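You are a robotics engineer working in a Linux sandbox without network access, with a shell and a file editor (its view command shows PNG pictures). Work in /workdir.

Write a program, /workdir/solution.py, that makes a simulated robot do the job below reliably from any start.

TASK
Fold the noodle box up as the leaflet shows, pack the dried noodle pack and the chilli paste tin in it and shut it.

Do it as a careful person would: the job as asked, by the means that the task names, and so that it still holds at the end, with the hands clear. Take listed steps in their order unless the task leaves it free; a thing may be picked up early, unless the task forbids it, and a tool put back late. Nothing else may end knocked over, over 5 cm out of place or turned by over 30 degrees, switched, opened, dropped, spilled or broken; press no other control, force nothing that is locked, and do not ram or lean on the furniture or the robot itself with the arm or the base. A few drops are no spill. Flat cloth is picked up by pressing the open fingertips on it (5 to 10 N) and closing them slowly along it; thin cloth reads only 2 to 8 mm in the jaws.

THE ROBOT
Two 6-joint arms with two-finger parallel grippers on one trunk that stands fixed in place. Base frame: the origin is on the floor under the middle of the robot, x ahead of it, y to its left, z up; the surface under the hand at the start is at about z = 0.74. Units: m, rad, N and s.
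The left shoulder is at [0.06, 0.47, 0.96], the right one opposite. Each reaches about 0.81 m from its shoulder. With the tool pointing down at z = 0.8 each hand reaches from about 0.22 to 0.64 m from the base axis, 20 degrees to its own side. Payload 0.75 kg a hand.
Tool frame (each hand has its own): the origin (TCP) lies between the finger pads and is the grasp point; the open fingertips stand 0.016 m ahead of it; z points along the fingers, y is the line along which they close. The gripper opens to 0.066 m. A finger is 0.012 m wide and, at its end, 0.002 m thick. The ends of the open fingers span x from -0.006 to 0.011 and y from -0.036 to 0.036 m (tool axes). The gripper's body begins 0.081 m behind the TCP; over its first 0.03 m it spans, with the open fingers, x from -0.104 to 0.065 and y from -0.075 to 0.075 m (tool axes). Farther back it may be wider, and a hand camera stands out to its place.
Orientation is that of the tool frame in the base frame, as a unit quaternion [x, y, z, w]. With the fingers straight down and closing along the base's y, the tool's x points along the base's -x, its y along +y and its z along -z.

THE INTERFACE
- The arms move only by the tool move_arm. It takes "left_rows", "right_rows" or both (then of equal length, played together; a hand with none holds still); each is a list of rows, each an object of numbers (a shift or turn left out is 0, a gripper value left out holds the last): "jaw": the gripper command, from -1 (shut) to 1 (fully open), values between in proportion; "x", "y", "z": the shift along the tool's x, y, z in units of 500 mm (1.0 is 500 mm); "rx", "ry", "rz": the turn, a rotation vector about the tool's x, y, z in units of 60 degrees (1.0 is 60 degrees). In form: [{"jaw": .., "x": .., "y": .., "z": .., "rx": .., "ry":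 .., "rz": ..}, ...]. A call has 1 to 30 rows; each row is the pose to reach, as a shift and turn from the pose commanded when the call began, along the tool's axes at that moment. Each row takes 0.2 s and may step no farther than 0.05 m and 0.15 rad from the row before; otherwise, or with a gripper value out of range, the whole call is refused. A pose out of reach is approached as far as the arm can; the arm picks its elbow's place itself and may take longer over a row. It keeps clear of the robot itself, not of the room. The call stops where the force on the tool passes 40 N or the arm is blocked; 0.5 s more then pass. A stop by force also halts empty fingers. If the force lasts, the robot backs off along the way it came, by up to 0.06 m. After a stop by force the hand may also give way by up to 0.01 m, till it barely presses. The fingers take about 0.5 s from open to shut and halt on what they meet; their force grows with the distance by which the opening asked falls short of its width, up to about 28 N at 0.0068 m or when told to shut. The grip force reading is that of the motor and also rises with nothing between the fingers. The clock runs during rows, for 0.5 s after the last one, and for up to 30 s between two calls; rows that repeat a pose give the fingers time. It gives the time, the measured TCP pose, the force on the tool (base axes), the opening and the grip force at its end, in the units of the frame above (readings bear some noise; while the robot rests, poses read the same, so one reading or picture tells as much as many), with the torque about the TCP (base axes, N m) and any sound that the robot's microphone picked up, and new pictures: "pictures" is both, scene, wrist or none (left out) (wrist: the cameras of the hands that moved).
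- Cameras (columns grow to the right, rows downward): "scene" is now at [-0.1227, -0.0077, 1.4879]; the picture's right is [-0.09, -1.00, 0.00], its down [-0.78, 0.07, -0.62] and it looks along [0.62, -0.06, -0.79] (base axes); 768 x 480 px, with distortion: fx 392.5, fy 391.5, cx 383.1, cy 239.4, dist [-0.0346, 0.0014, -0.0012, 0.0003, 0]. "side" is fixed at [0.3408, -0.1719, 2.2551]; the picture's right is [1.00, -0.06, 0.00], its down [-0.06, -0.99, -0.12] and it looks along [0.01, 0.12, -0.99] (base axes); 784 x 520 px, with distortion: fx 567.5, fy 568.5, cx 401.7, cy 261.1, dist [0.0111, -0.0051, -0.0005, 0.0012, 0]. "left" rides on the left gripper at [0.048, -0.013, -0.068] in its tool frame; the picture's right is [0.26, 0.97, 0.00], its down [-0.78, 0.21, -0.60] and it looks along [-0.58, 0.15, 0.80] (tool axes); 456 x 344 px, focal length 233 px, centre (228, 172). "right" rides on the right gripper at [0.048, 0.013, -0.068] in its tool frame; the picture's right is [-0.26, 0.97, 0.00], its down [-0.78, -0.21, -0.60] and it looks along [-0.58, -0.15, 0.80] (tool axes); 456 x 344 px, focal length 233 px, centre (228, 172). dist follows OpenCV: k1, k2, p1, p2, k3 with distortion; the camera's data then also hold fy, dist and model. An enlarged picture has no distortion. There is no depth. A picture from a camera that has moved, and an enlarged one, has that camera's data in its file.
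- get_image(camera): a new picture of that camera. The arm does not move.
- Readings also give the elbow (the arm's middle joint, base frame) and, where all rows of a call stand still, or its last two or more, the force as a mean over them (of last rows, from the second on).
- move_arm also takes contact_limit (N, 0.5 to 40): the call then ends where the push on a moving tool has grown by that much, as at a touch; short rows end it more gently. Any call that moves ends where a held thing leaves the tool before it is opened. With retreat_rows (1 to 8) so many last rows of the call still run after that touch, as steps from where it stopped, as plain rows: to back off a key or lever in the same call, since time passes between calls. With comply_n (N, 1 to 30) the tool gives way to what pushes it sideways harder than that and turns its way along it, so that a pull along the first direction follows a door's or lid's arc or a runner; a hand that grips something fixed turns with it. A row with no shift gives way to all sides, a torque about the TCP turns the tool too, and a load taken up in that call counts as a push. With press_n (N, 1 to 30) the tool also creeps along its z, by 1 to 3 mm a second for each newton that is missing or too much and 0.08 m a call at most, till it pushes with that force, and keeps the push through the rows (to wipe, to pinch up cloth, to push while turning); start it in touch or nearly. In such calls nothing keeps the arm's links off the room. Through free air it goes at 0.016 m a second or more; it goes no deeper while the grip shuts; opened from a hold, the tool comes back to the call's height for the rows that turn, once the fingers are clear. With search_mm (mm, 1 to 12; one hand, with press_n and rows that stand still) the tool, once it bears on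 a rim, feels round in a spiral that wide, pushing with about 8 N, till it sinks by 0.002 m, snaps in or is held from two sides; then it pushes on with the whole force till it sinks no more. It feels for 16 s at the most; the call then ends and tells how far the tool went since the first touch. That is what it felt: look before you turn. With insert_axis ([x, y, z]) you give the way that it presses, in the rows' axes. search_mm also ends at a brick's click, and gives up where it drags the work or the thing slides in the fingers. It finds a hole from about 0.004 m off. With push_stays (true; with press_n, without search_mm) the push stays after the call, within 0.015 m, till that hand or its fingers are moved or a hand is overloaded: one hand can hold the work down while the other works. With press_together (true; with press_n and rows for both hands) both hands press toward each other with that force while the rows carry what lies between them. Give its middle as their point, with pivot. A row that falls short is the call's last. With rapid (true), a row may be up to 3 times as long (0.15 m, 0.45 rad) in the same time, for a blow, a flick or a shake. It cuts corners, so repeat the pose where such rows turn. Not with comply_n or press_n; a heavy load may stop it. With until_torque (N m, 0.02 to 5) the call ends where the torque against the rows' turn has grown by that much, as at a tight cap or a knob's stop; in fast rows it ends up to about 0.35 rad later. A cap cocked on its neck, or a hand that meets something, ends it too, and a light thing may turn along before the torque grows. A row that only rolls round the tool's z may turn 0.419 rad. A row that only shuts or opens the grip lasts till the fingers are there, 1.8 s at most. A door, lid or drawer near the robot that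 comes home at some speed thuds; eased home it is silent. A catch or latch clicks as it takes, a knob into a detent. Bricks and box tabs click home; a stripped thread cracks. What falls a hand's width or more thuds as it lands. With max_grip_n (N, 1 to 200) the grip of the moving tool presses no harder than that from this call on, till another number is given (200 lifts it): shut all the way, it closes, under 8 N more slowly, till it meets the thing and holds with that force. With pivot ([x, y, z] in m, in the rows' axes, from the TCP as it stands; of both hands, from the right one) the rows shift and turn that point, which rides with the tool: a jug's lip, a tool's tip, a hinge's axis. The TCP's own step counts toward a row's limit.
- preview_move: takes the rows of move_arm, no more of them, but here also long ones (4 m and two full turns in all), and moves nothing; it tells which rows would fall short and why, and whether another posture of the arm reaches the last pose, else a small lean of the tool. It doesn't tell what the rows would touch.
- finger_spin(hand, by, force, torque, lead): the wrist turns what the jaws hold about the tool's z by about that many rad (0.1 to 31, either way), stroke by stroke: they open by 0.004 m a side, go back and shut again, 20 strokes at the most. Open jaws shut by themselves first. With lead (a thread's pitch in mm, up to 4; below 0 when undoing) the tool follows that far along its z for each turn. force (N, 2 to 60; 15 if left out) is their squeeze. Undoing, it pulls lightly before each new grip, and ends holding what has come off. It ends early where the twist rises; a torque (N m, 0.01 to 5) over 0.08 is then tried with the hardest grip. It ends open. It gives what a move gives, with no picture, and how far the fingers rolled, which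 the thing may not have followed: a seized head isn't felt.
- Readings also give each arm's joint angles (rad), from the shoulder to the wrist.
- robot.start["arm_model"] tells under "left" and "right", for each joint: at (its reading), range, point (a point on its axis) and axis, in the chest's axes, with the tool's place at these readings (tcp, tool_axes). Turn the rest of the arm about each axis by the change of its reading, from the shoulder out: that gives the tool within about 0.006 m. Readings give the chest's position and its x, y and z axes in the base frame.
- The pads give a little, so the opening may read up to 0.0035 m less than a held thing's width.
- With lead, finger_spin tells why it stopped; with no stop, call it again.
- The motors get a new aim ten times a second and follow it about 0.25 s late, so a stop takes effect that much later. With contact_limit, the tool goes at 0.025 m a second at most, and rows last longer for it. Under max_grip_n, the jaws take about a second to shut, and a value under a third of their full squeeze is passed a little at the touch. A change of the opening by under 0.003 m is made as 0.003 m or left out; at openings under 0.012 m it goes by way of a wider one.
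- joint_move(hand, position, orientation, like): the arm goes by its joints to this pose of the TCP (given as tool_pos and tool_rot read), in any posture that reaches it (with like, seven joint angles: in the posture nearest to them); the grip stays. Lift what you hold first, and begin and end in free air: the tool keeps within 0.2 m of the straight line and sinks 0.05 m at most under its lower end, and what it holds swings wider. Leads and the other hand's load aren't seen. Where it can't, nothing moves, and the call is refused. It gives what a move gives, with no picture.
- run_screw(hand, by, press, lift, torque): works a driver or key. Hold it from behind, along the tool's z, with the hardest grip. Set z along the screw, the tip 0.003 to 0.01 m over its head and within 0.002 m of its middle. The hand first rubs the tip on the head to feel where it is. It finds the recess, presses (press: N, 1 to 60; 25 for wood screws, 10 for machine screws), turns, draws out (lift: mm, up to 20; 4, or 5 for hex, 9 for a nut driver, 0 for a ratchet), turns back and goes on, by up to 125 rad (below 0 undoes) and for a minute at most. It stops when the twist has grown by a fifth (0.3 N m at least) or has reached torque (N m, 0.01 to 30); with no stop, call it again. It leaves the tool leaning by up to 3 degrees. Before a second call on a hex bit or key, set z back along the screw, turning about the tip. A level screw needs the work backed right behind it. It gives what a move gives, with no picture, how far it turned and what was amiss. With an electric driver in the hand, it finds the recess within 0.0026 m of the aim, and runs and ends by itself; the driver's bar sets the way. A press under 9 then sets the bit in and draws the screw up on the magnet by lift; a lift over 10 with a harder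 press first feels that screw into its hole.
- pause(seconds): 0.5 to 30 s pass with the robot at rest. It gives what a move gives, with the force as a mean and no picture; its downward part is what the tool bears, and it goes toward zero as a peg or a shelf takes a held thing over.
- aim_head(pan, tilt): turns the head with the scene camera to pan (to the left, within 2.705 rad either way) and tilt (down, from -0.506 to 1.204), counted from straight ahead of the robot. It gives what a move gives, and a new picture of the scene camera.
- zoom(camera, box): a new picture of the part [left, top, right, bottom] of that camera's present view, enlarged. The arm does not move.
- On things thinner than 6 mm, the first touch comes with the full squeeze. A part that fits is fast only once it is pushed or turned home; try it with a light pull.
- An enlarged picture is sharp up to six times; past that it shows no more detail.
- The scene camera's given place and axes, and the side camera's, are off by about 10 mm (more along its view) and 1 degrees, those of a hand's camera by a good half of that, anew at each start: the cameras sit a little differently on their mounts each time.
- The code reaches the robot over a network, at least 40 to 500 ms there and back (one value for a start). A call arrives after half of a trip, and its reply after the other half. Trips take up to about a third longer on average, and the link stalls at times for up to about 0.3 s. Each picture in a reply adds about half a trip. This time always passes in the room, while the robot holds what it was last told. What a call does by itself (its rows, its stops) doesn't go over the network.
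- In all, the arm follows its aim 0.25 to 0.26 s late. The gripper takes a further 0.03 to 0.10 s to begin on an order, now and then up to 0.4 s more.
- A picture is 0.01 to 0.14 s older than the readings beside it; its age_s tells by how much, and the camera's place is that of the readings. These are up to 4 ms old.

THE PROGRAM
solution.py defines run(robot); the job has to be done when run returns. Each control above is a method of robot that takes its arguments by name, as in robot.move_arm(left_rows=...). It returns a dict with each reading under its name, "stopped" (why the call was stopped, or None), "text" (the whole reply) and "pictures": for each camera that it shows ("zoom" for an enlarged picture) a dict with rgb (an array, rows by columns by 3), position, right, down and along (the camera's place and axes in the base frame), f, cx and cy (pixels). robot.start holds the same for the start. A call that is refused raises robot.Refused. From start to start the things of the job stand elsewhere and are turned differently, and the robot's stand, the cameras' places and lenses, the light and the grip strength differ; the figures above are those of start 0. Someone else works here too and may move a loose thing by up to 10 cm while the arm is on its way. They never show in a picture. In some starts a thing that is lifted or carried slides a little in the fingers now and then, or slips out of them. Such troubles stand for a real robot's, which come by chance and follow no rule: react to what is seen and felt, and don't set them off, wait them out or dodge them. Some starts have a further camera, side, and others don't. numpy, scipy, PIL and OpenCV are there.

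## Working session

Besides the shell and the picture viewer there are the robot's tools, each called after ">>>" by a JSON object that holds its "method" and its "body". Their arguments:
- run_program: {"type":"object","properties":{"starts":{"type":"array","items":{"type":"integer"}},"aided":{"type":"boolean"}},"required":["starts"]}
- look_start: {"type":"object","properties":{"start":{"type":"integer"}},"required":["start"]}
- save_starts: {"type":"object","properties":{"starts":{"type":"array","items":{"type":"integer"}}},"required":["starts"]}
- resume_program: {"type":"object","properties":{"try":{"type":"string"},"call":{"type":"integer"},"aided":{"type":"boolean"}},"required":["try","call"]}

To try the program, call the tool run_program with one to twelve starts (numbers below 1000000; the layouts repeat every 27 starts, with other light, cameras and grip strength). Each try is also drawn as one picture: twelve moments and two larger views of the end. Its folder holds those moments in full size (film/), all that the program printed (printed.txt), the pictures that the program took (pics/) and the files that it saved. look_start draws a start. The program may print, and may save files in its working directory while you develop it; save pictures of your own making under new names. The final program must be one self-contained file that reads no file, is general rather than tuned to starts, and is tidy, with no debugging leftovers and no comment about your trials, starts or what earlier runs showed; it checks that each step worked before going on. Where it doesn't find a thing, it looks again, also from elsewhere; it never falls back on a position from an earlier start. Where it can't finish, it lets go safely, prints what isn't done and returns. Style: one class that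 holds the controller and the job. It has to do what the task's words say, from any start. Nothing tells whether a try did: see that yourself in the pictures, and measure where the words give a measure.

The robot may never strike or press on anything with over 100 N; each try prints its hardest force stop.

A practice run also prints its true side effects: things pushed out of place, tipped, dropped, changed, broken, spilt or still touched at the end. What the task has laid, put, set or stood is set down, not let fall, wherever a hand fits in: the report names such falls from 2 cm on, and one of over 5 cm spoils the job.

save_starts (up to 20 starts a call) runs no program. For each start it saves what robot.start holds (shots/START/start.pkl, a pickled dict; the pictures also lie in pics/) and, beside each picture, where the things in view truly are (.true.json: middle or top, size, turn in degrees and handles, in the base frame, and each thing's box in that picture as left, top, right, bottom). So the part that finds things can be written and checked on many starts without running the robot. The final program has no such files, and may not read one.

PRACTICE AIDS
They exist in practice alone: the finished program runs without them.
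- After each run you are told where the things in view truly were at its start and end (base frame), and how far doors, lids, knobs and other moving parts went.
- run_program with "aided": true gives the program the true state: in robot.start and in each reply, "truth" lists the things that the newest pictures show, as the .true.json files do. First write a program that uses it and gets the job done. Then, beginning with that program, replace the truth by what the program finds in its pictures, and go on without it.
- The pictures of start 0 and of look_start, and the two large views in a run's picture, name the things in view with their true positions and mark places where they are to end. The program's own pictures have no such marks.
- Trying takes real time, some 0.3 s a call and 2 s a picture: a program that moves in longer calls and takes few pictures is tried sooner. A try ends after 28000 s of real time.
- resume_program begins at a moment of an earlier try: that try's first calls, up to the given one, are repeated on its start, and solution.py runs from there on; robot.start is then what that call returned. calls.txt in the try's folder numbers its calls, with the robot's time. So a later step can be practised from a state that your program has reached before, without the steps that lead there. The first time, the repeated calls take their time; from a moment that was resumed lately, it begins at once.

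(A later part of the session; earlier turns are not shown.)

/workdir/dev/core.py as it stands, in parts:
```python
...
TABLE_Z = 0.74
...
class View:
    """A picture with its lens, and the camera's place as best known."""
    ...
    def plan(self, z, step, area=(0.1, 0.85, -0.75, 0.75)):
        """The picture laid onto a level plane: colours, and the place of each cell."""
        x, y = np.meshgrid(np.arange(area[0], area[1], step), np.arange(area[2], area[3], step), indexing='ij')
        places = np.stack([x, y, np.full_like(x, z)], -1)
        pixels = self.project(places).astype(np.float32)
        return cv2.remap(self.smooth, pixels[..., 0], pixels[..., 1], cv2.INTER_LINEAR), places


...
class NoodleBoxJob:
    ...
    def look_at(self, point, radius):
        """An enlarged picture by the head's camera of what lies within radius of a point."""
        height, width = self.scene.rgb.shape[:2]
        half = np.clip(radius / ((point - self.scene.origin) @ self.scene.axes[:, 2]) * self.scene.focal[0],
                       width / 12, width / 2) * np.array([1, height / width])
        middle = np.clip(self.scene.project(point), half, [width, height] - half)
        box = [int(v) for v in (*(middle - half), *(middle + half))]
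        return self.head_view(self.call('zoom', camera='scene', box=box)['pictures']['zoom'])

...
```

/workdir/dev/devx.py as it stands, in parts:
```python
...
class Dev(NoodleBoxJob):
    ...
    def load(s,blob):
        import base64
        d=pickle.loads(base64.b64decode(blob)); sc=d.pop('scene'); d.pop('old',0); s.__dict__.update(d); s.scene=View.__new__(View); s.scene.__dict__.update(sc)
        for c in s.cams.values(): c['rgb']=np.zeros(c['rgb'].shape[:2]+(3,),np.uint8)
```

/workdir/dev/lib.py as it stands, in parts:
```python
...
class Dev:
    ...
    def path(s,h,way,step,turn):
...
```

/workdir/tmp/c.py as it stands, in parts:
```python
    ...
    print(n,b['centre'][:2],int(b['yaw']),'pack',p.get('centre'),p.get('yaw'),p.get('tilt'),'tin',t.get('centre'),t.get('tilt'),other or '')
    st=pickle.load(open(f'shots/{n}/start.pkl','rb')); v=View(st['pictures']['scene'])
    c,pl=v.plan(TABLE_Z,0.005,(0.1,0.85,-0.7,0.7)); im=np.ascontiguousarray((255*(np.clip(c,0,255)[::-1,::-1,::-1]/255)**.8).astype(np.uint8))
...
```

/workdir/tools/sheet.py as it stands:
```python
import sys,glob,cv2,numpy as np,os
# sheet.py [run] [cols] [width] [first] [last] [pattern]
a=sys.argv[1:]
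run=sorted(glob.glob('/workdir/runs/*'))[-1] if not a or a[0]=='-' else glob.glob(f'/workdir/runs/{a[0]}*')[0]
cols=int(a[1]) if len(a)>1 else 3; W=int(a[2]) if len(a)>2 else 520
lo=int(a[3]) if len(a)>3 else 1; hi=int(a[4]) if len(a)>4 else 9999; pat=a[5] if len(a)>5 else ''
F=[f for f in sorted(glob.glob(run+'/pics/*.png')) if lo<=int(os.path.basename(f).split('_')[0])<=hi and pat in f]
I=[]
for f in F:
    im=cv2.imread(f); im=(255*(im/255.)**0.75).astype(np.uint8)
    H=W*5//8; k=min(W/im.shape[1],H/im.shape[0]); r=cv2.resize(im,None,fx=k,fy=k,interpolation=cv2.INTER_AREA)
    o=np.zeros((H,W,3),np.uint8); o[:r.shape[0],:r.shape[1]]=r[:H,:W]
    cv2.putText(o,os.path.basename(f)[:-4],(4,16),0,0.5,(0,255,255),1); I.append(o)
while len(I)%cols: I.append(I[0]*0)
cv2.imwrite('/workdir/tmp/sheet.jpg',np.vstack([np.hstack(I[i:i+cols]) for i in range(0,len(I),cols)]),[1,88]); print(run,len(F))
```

```bash
cd /workdir && cat shots/6/pics/*scene*.true.json | head -c 6000; ls shots/6/pics; cat runs/047_start6/printed.txt | head -60; cat runs/048_start6/printed.txt | head -40
```

```text
{"time_s": 0.0, "things": [{"name": "noodle box", "centre": [0.42, -0.045, 0.741], "size": [0.182, 0.122, 0.002], "yaw": 170.0, "tilt": 0, "foot_top_z": [0.74, 0.742], "box": [404, 283, 471, 357]}, {"name": "dried noodle pack", "centre": [0.367, 0.402, 0.749], "size": [0.145, 0.046, 0.019], "yaw": 80.0, "tilt": 0, "foot_top_z": [0.74, 0.759], "box": [228, 287, 288, 321]}, {"name": "noodle box inside", "top": [0.419, -0.047, 0.742], "size": [0.156, 0.086], "yaw": 170.0}, {"name": "chilli paste tin", "centre": [0.459, -0.44, 0.748], "size": [0.054, 0.054, 0.017], "yaw": -48.0, "tilt": 0, "foot_top_z": [0.74, 0.757], "box": [592, 316, 619, 339]}, {"name": "noodle box right front ear", "centre":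 [0.314, 0.061, 0.741], "handles": [[0.322, 0.08, 0.741]], "moves": "turns", "axis": [0.99, -0.17, 0.0], "pivot": [0.309, 0.034, 0.741], "now": -0.0, "shut_open": [90.0, 0.0], "box": [375, 334, 405, 364]}, {"name": "noodle box lid", "centre": [0.389, -0.226, 0.741], "moves": "turns", "axis": [-0.99, 0.17, 0.0], "pivot": [0.399, -0.168, 0.741], "now": 0.0, "shut_open": [90.0, 0.0], "box": [485, 303, 544, 385]}, {"name": "noodle box front wall", "centre": [0.435, 0.046, 0.741], "moves": "turns", "axis": [0.99, -0.17, 0.0], "pivot": [0.43, 0.016, 0.741], "now": -0.0, "shut_open": [90.0, 0.0], "box": [380, 277, 425, 340]}, {"name": "noodle box wall top", "centre": [0.441, 0.081, 0.741], "moves": "turns", "axis": [0.99, -0.17, 0.0], "pivot": [0.44, 0.077, 0.741], "now": -0.0, "shut_open": [90.0, 0.0], "box": [377, 277, 403, 332]}, {"name": "noodle box inner wall", "centre": [0.447, 0.115, 0.741], "handles": [[0.451, 0.138, 0.741]], "moves": "turns", "axis": [0.99, -0.17, 0.0], "pivot": [0.442, 0.085, 0.741], "now": -0.0, "shut_open": [90.0, 0.0], "box": [354, 271, 400, 331]}, {"name": "noodle box right side", "centre": [0.299, -0.024, 0.741], "moves": "turns", "axis": [0.17, 0.99, 0.0], "pivot": [0.33, -0.029, 0.741], "now": 0.0, "shut_open": [90.0, 0.0], "box": [397, 341, 457, 382]}, {"name": "noodle box lid tongue", "centre": [0.377, -0.296, 0.741], "handles": [[0.376, -0.301, 0.741]], "moves": "turns", "axis": [-0.99, 0.17, 0.0], "pivot": [0.379, -0.284, 0.741], "now": 0.0, "shut_open": [90.0, 0.0], "box": [542, 339, 555, 358]}, {"name": "noodle box back wall", "centre": [0.404, -0.137, 0.741], "moves": "turns", "axis": [-0.99, 0.17, 0.0], "pivot": [0.41, -0.105, 0.741], "now": -0.0, "shut_open": [90.0, 0.0], "box": [457, 296, 497, 366]}, {"name": "noodle box right back ear",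 "centre": [0.28, -0.097, 0.741], "handles": [[0.273, -0.108, 0.741]], "moves": "turns", "axis": [-0.99, 0.17, 0.0], "pivot": [0.287, -0.082, 0.741], "now": 0.0, "shut_open": [90.0, 0.0], "box": [450, 359, 469, 386]}, {"name": "noodle box left back ear", "centre": [0.535, -0.14, 0.741], "handles": [[0.534, -0.152, 0.741]], "moves": "turns", "axis": [-0.99, 0.17, 0.0], "pivot": [0.533, -0.123, 0.741], "now": 0.0, "shut_open": [90.0, 0.0], "box": [471, 279, 488, 294]}, {"name": "noodle box left front ear", "centre": [0.554, 0.02, 0.741], "handles": [[0.546, 0.042, 0.741]], "moves": "turns", "axis": [0.99, -0.17, 0.0], "pivot": [0.55, -0.007, 0.741], "now": -0.0, "shut_open": [90.0, 0.0], "box": [406, 263, 432, 283]}, {"name": "noodle box left side", "centre": [0.54, -0.065, 0.741], "moves": "turns", "axis": [-0.17, -0.99, 0.0], "pivot": [0.51, -0.06, 0.741], "now": 0.0, "shut_open": [90.0, 0.0], "box": [427, 267, 475, 296]}]}000_left.json
000_left.png
000_left.true.json
000_right.json
000_right.png
000_right.true.json
000_scene.json
000_scene.png
000_scene.true.json
000_side.json
000_side.png
000_side.true.json
[161] under r 51.5 230.7 4.4 |box 0 0 -0.3 S-=90 S+=90 F-=90 F+=90 B-=88 B+=84 FW=88 WT=90 IW=91 BW=8 TG=67 F 17 5
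[162] up r 51.2 206.4 84.7 |box 0 0 -0.3 tilt 1 BW=26 LID=7 F 17 6
[163] up r 52.6 144.9 141.2 |box 0 0 -0.3 tilt 1 BW=53 LID=9 F 17 9
[164] up r 51.6 48.5 163.2 |box 0 0 -0.3 tilt 1 B+=88 BW=89 F 16 10
[166] free r 51.9 220.8 168.0 |box -1 0 -0.3 tilt 1 B+=84 BW=45 LID=1.0 F 16 5
SAVED back call 166
[168] at |l 50.7 -402.8 5.2 e 0.9 -2.4 -0.8 F 7 -3 8 |r 98.6 421.2 263.2 e 1.3 0.1 3.2 F -2 0 -2 |box 0 0 0.0 BW=43
grip 0.0456 13.0
[170] up |l 48.7 -402.8 162.8 e -1.1 -2.5 -3.2 F -0 -0 -5 |r 98.2 421.4 264.0 e 0.8 0.3 4.0 F -1 0 -2 |box 0 0 0.0 
{'name': 'dried noodle pack', 'centre': [0.368, 0.403, 0.909], 'size': [0.145, 0.046, 0.019], 'yaw': 79.0, 'tilt': 1, 'foot_top_z': [0.899, 0.918]}
[171] over |l 3.0 26.5 22.0 e 3.0 -2.5 -6.0 F 4 -6 1 |r 98.1 421.1 264.6 e 0.7 0.0 4.6 F -1 -1 -1 |box 0 0 0.0 
[172] down |l 0.7 28.3 8.3 e 0.7 -0.7 0.3 F 4 -8 8 |r 98.1 421.1 264.7 e 0.7 0.0 4.7 F -2 -1 -1 |box 1 -0 -0.3 
[173] off |l -1.0 29.3 113.7 e -1.0 0.3 -4.3 F -1 2 -4 |r 98.0 421.2 264.9 e 0.6 0.1 4.9 F -1 -0 -1 |box 2 -1 -0.6 
[ 5.2761 29.2703 11.    ] {'name': 'dried noodle pack', 'centre': [0.417, -0.027, 0.751], 'size': [0.145, 0.046, 0.019], 'yaw': -1.0, 'tilt': 0, 'foot_top_z': [0.742, 0.761]}
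[175] at |l 87.0 -417.5 263.1 e 0.5 1.3 3.1 F -1 0 -2 |r -28.8 444.3 3.4 e 2.6 1.6 -2.6 F 7 1 6 |box 2 -1 -0.6 
grip 0.0522 15.5
[177] up |l 86.9 -417.3 263.8 e 0.4 1.5 3.8 F -2 1 -2 |r -33.5 443.0 166.5 e -2.1 0.2 0.5 F 1 0 -5 |box 2 -1 -0.6 
{'name': 'chilli paste tin', 'centre': [0.46, -0.439, 0.912], 'size': [0.054, 0.054, 0.017], 'yaw': -48.0, 'tilt': 0, 'foot_top_z': [0.903, 0.921]}
[178] over |l 86.6 -417.2 264.4 e 0.1 1.6 4.4 F -1 1 -1 |r 22.9 -20.8 25.4 e 2.9 2.2 -2.6 F -2 -1 2 |box 2 -1 -0.6 
[179] down |l 86.6 -417.2 264.6 e 0.1 1.6 4.6 F -1 1 -2 |r 25.3 -19.4 3.5 e 5.3 3.6 -4.5 F 7 9 8 |box 2 -1 -0.6 
[180] off |l 86.6 -417.2 264.9 e 0.1 1.6 4.9 F -2 1 -1 |r -2.9 168.3 213.5 e -2.9 -1.7 -1.5 F -9 -6 -0 |box -0 -1 -0.6 
[ 26.6169 -22.009   10.    ] {'name': 'chilli paste tin', 'centre': [0.395, 0.024, 0.75], 'size': [0.054, 0.054, 0.017], 'yaw': -47.0, 'tilt': 0, 'foot_top_z': [0.742, 0.759]}
SAVED packed call 181
closing axis [27.1053  4.0509 12.2021]
[183] tip 47.1 192.8 slot -58.5 (84.4 4.1 66.7) r -1.9 71.5 162.2 |box 0 0 -0.3 S-=90 S+=89 F-=90 F+=90 B-=88 B+=84 FW=89 WT=91 IW=90 BW=84 LID=4.1 TG=67 F 11 8
[184] tip 10.5 184.5 slot -58.5 (90.4 11.9 66.7) r -1.6 42.4 154.7 |box 0 0 -0.3 B-=90 B+=90 BW=90 LID=12 F 10 9
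[185] tip -19.2 167.0 slot -58.5 (90.4 27.2 66.7) r -1.6 21.6 141.6 |box 0 0 -0.3 LID=27 F 10 9
[186] tip -43.5 142.0 slot -58.5 (90.4 42.7 66.6) r -1.1 3.7 126.9 |box 0 0 -0.3 LID=43 F 9 9
[187] tip -60.1 111.8 slot -58.5 (90.4 58.0 66.6) r -0.6 -8.3 108.4 |box 0 0 -0.3 LID=58 F 7 10
[188] tip -66.4 86.0 slot -58.5 (90.4 69.6 68.3) r -0.1 -12.5 93.0 |box 0 0 -0.3 LID=70 TG=68 F 8 10
SAVED half call 189
[190] tip -60.2 80.1 slot -58.5 (90.4 70.4 85.6) l -11.0 -68.7 58.1 |box -2 2 -1.3 TG=86 F 14 9
   TXT 192 taken
[193] tip -59.3 72.4 slot -58.5 (90.4 73.8 89.2) r -2.8 -12.0 87.8 |box -2 3 -1.6 LID=74 TG=89 F 12 11
[194] tip -58.1 62.5 slot -58.4 (90.4 78.4 92.3) r -2.4 -13.9 82.4 |box -1 4 -2.2 LID=78 TG=92 F 11 9
[195] tip -59.3 54.8 slot -58.4 (90.4 82.2 88.6) r -1.9 -15.1 77.1 |box -1 5 -2.5 LID=82 TG=89 F 10 7
[196] tip -60.4 47.1 slot -58.4 (90.3 86.1 83.9) r -0.6 -17.9 71.9 |box -1 6 -2.5 LID=86 TG=84 F 9 9
[197] tip -60.7 47.2 slot -58.9 (90.3 86.1 83.1) l -10.3 -102.8 54.4 |box -1 6 -2.2  F 13 9
[198] tip -60.6 43.4 slot -58.9 (90.5 87.7 82.5) r -0.1 -17.7 69.0 |box -1 6 -2.2 LID=88 TG=82 F 10 10
[199] tip -59.8 39.3 slot -57.9 (90.1 90.1 81.4) r 2.8 -14.2 65.8 |box 0 6 -2.5 LID=90 F 10 18
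[200] tip -59.8 39.5 slot -57.9 (90.1 90.0 81.4) r 1.6 -33.4 177.2 |box 2 -18 -4.1 tilt 5  F 8 11
SAVED shut call 201
```

```bash
cd /workdir && python3 tools/sheet.py 047 2 780 1 9999 zoom; ls runs/047_start6/pics runs/038_start6/pics runs/046_start6/pics runs/049_start6/pics
```

```text
/workdir/runs/047_start6 2
runs/038_start6/pics:
169_zoom.json
169_zoom.png
173_zoom.json
173_zoom.png
178_zoom.json
178_zoom.png

runs/046_start6/pics:
191_zoom.json
191_zoom.png
207_zoom.json
207_zoom.png

runs/047_start6/pics:
209_zoom.json
209_zoom.png
221_left.json
221_left.png
229_right.json
229_right.png
234_zoom.json
234_zoom.png

runs/049_start6/pics:
245_zoom.json
245_zoom.png
263_zoom.json
263_zoom.png
```

View /workdir/start0/pics/000_scene.png

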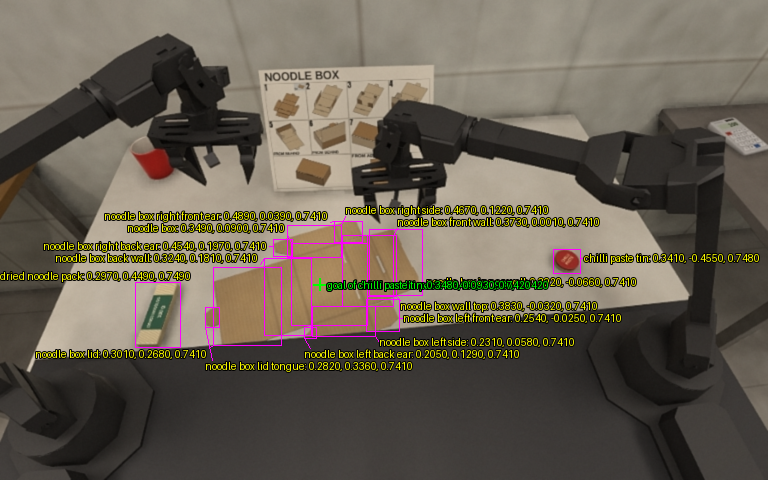

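```bash
cd /workdir && python3 - <<'E'
import cv2,glob,numpy as np
F=['runs/038_start6/pics/169_zoom.png','runs/046_start6/pics/207_zoom.png','runs/047_start6/pics/234_zoom.png','runs/049_start6/pics/263_zoom.png']
I=[cv2.resize(cv2.imread(f),(768,480)) for f in F]; print([cv2.imread(f).shape for f in F])
cv2.imwrite('tmp/sheet.jpg',np.vstack([np.hstack(I[:2]),np.hstack(I[2:])]),[1,90])
E
cat runs/047_start6/pics/234_zoom.json
```

```text
[(480, 768, 3), (480, 768, 3), (480, 768, 3), (480, 768, 3)]
{"position": [-0.1255, -0.0, 1.4842], "right": [-0.0011, -1.0, 0.0], "down": [-0.8129, 0.0009, -0.5823], "along": [0.5823, -0.0007, -0.8129], "f": 1716.4, "cx": 424.1, "cy": 304.6, "age_s": 0.077}
```

View /workdir/tmp/sheet.jpg

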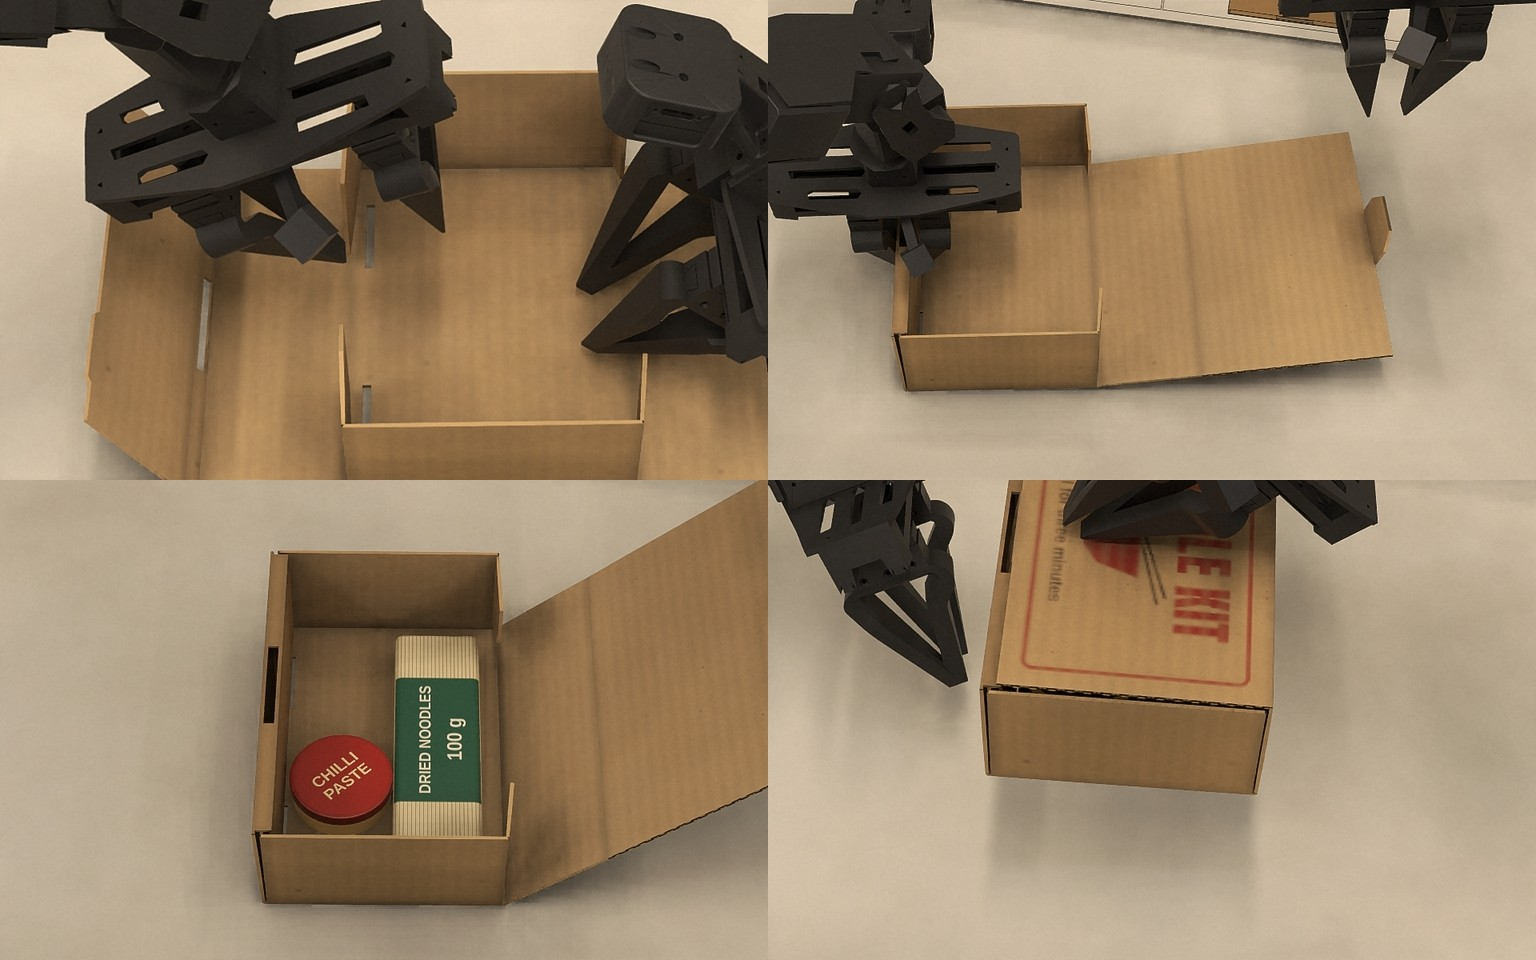

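```bash
cd /workdir && python3 - <<'E'
import pickle,json,glob,numpy as np
s=pickle.load(open('shots/6/start.pkl','rb'))
print([ (j['range']) for j in s['arm_model']['left']['joints']] if 'joints' in s['arm_model']['left'] else s['arm_model']['left'])
for n in range(27):
    T={}
    for f in glob.glob(f'shots/{n}/pics/*.true.json'):
        for t in json.load(open(f))['things']: T[t['name']]=t
    g=lambda k:(f"{T[k]['centre'][0]:.3f} {T[k]['centre'][1]:.3f} {T[k]['centre'][2]:.3f} {T[k]['yaw']:.0f}" if k in T else '-')
    print(n,'|',g('noodle box'),'|',g('dried noodle pack'),'|',g('chilli paste tin'))
E
df -h /workdir | tail -1; du -sh runs; cat runs/049_start6/printed.txt | head -30
```

```text
{'at': [0.94352, 0.45448, 0.0, 1.14145, -0.00105, 1.56224, 0.93864], 'range': [[-3.05433, 3.05433], [-1.81514, 1.22173], [0.0, 0.0], [0.03491, 3.10669], [-3.05433, 3.05433], [-1.8326, 2.19911], [-3.05433, 3.05433]], 'point': [[0.06, 0.47, -0.048], [0.06, 0.47, 0.0], [0.06, 0.47, 0.0], [0.1687, 0.32, 0.2434], [0.2861, 0.1582, 0.2383], [0.3447, 0.0772, 0.2358], [0.3438, 0.0787, 0.1311]], 'axis': [[0.0, 0.0, -1.0], [0.8096, 0.587, 0.0], [0.0, 0.0, 0.0], [0.8096, 0.587, 0.0], [-0.5868, 0.8094, 0.0252], [0.8096, 0.5869, 0.0011], [0.0089, -0.0141, 0.9999]], 'slides': [False, False, False, False, False, False, False], 'tcp': [0.3431, 0.08, 0.0361], 'tool_axes': [[-1.0, 0.004, 0.0081], [0.0041, 0.9999, 0.014], [-0.0081, 0.0141, -0.9999]]}
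0 | 0.349 0.090 0.741 15 | 0.297 0.449 0.749 -4 | 0.341 -0.455 0.748 -50
1 | 0.412 0.050 0.741 160 | 0.449 0.437 0.749 -53 | 0.337 -0.212 0.750 42
2 | 0.383 -0.010 0.741 -25 | 0.356 0.412 0.749 54 | 0.579 -0.218 0.748 85
3 | 0.339 0.032 0.741 -146 | 0.392 0.463 0.749 -123 | 0.333 -0.255 0.748 66
4 | 0.421 0.048 0.741 146 | 0.385 0.323 0.749 -3 | 0.517 -0.334 0.748 82
5 | 0.371 -0.018 0.741 -40 | 0.432 0.340 0.749 49 | 0.279 -0.370 0.748 -99
6 | 0.420 -0.045 0.741 170 | 0.367 0.402 0.749 80 | 0.459 -0.440 0.748 -48
7 | 0.375 -0.042 0.741 -171 | 0.363 0.346 0.749 82 | 0.397 -0.331 0.750 -90
8 | 0.436 0.047 0.741 173 | 0.568 0.292 0.749 -54 | 0.317 -0.319 0.748 -157
9 | 0.455 0.039 0.741 180 | 0.473 0.302 0.749 -168 | 0.540 -0.267 0.748 -127
10 | 0.377 0.103 0.741 -179 | 0.547 0.346 0.749 -39 | 0.409 -0.337 0.748 180
11 | 0.370 0.105 0.741 -155 | 0.365 0.444 0.749 -118 | 0.518 -0.339 0.748 -59
12 | 0.439 0.017 0.741 155 | 0.506 0.382 0.749 132 | 0.406 -0.310 0.748 -167
13 | 0.374 -0.020 0.741 148 | 0.470 0.297 0.749 125 | 0.509 -0.357 0.748 71
14 | 0.347 0.141 0.741 150 | 0.360 0.545 0.749 88 | 0.506 -0.306 0.748 122
15 | 0.423 0.042 0.741 -169 | 0.340 0.369 0.749 -112 | 0.322 -0.342 0.748 21
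16 | 0.449 -0.014 0.741 -177 | 0.525 0.363 0.749 -138 | 0.473 -0.365 0.748 9
17 | 0.350 0.146 0.741 -164 | 0.437 0.378 0.749 -57 | 0.345 -0.393 0.748 -145
18 | 0.447 0.017 0.741 -170 | 0.453 0.313 0.749 -78 | 0.535 -0.357 0.748 83
19 | 0.406 0.007 0.741 165 | 0.490 0.358 0.749 123 | 0.467 -0.406 0.748 -108
20 | 0.443 0.110 0.741 158 | 0.518 0.465 0.749 162 | 0.445 -0.302 0.748 -138
21 | 0.478 0.015 0.741 175 | 0.516 0.361 0.749 -13 | 0.478 -0.355 0.748 -119
22 | 0.350 0.145 0.741 -28 | 0.299 0.369 0.749 -98 | 0.358 -0.347 0.748 -77
23 | 0.397 0.004 0.741 155 | 0.367 0.331 0.749 38 | 0.418 -0.346 0.748 53
24 | 0.428 -0.071 0.741 169 | 0.372 0.369 0.749 -28 | 0.507 -0.313 0.748 72
25 | 0.381 0.050 0.741 -159 | 0.229 0.396 0.749 -84 | 0.366 -0.386 0.748 -46
26 | 0.449 0.093 0.741 -3 | 0.440 0.448 0.749 81 | 0.441 -0.310 0.748 -152
/dev/vda        252G  1.8G   80G   3% /
270M	runs
[190] tip -60.4 78.6 slot -58.5 (90.4 71.1 85.4) l -11.1 -69.7 58.0 |box -1 1 -0.9 S-=90 S+=89 F-=90 F+=90 B-=90 B+=90 FW=89 WT=91 IW=90 BW=90 LID=71 TG=85 F 14 3
[191] tip -60.4 46.3 slot -58.6 (90.4 86.4 83.7) r -2.0 -18.8 75.6 |box -0 2 -1.0 LID=86 TG=84 F 7 9
[193] 0 tip -60.9 46.4 slot -59.3 (90.4 86.4 82.6) r -1.4 -38.4 72.4 |box -1 -2 -0.3  F 14 6
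[194]    rel tip -60.9 46.2 slot -59.3 (90.4 86.5 82.6) r 1.4 -34.4 77.1 |box 0 -2 -0.3  F 10 10
[195] 2 tip -60.7 44.7 slot -59.2 (90.5 87.1 82.6) r -0.9 -37.6 71.4 |box 0 -2 -0.3 B-=92 F 9 10
[196]    rel tip -60.7 44.7 slot -59.0 (90.4 87.2 82.5) r 1.8 -33.5 78.2 |box 0 -2 -0.3 TG=82 F 9 12
[197] 4 tip -60.0 39.5 slot -58.2 (90.4 89.7 81.7) r 0.7 -35.8 67.0 |box 0 -2 -0.3 LID=90 F 7 9
[198]    rel tip -60.0 39.5 slot -58.2 (90.4 89.7 81.7) r 2.0 -34.2 79.4 |box 0 -2 -0.3  F 8 13
[199] 6 tip -60.0 39.5 slot -58.2 (90.4 89.7 81.7) r 1.3 -35.2 66.0 |box 0 -2 -0.3  F 6 11
[200]    rel tip -60.0 39.5 slot -58.2 (90.4 89.7 81.7) r 2.5 -33.1 73.5 |box 4 -4 -0.9 tilt 4 B-=90 F 6 14
[201] 8 tip -60.0 39.2 slot -58.2 (90.4 89.8 81.7) r 1.9 -34.5 66.0 |box 2 -8 -0.9  F 6 14
[202]    rel tip -60.0 39.7 slot -58.2 (90.3 89.7 81.7) r 1.0 -34.5 73.3 |box 4 -11 -1.9 tilt 3  F 5 13
[204]    rel tip -59.9 41.8 slot -58.0 (89.9 89.1 81.7) r 1.3 -34.7 176.4 |box 2 -11 -1.6 tilt 3  F 2 5
SAVED shut call 205
```

View /workdir/tmp/plans.jpg

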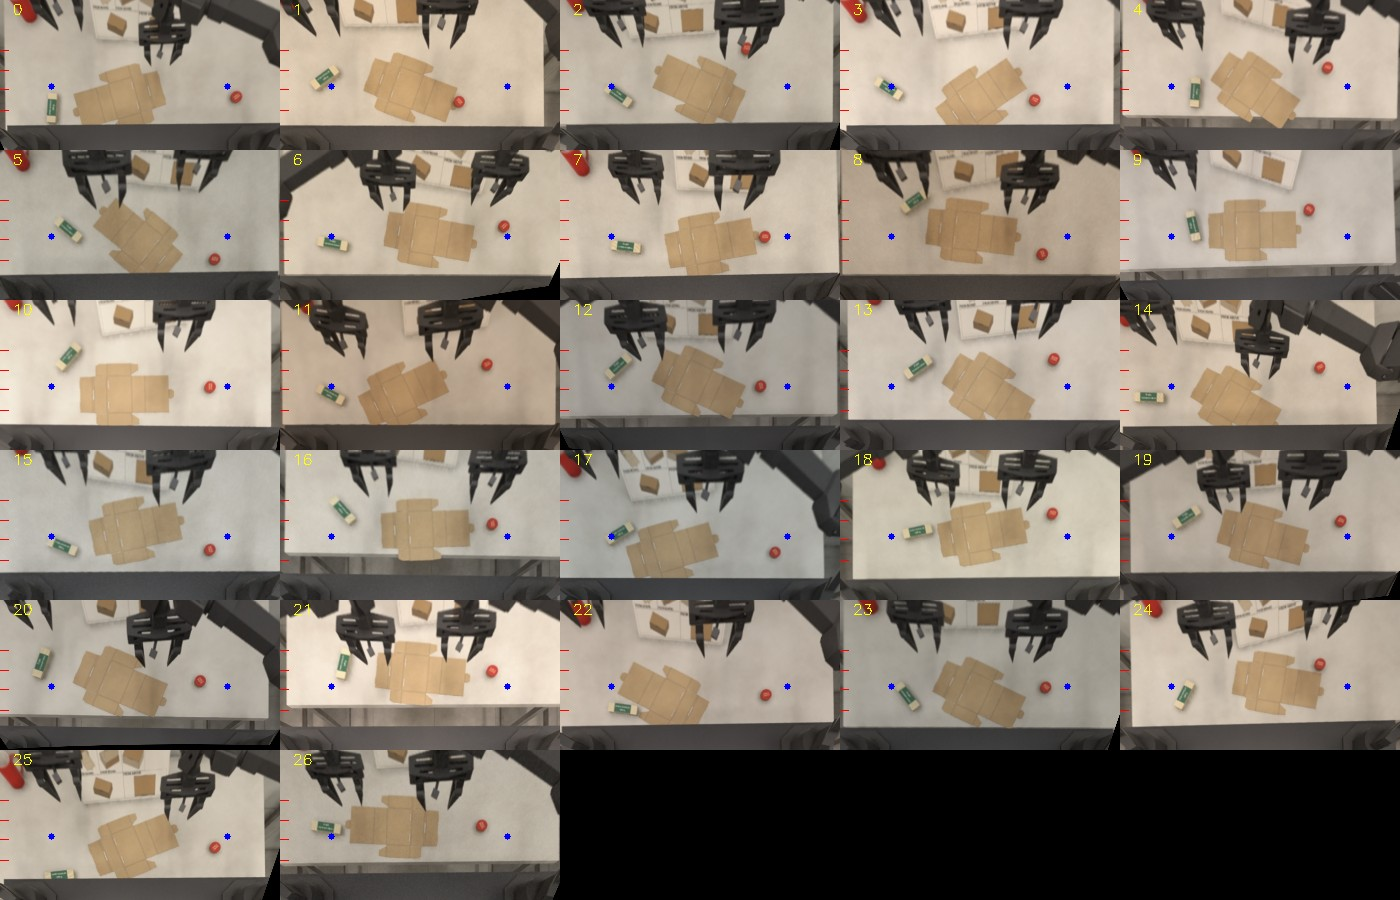

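```bash
cd /workdir && python3 - <<'E'
import pickle,sys,cv2,numpy as np
sys.path.insert(0,'dev')
from core import *
I=[]
for n in (0,3,14,17,22,2,5,7,10,11,25,23):
    s=pickle.load(open(f'shots/{n}/start.pkl','rb'))
    P=s['pictures']; cam='side' if 'side' in P else 'scene'
    v=View(P[cam]); c,pl=v.plan(TABLE_Z,0.0025,(0.35,0.95,-0.45,0.45))
    im=np.clip(c*1.3,0,255).astype(np.uint8)[::-1,::-1,::-1].copy()
    for x in (0.5,0.6,0.7,0.8):
        r=int((0.95-x)/0.0025); cv2.line(im,(0,r),(360,r),(0,0,255),1); cv2.putText(im,str(x),(2,r-2),0,0.4,(0,0,255))
    cv2.putText(im,f'{n} {cam}',(4,14),0,0.5,(0,255,255)); I.append(im[:240,:360])
cv2.imwrite('tmp/sheet.jpg',np.vstack([np.hstack(I[i:i+4]) for i in range(0,12,4)]))
E
```

```text
(no output)
```

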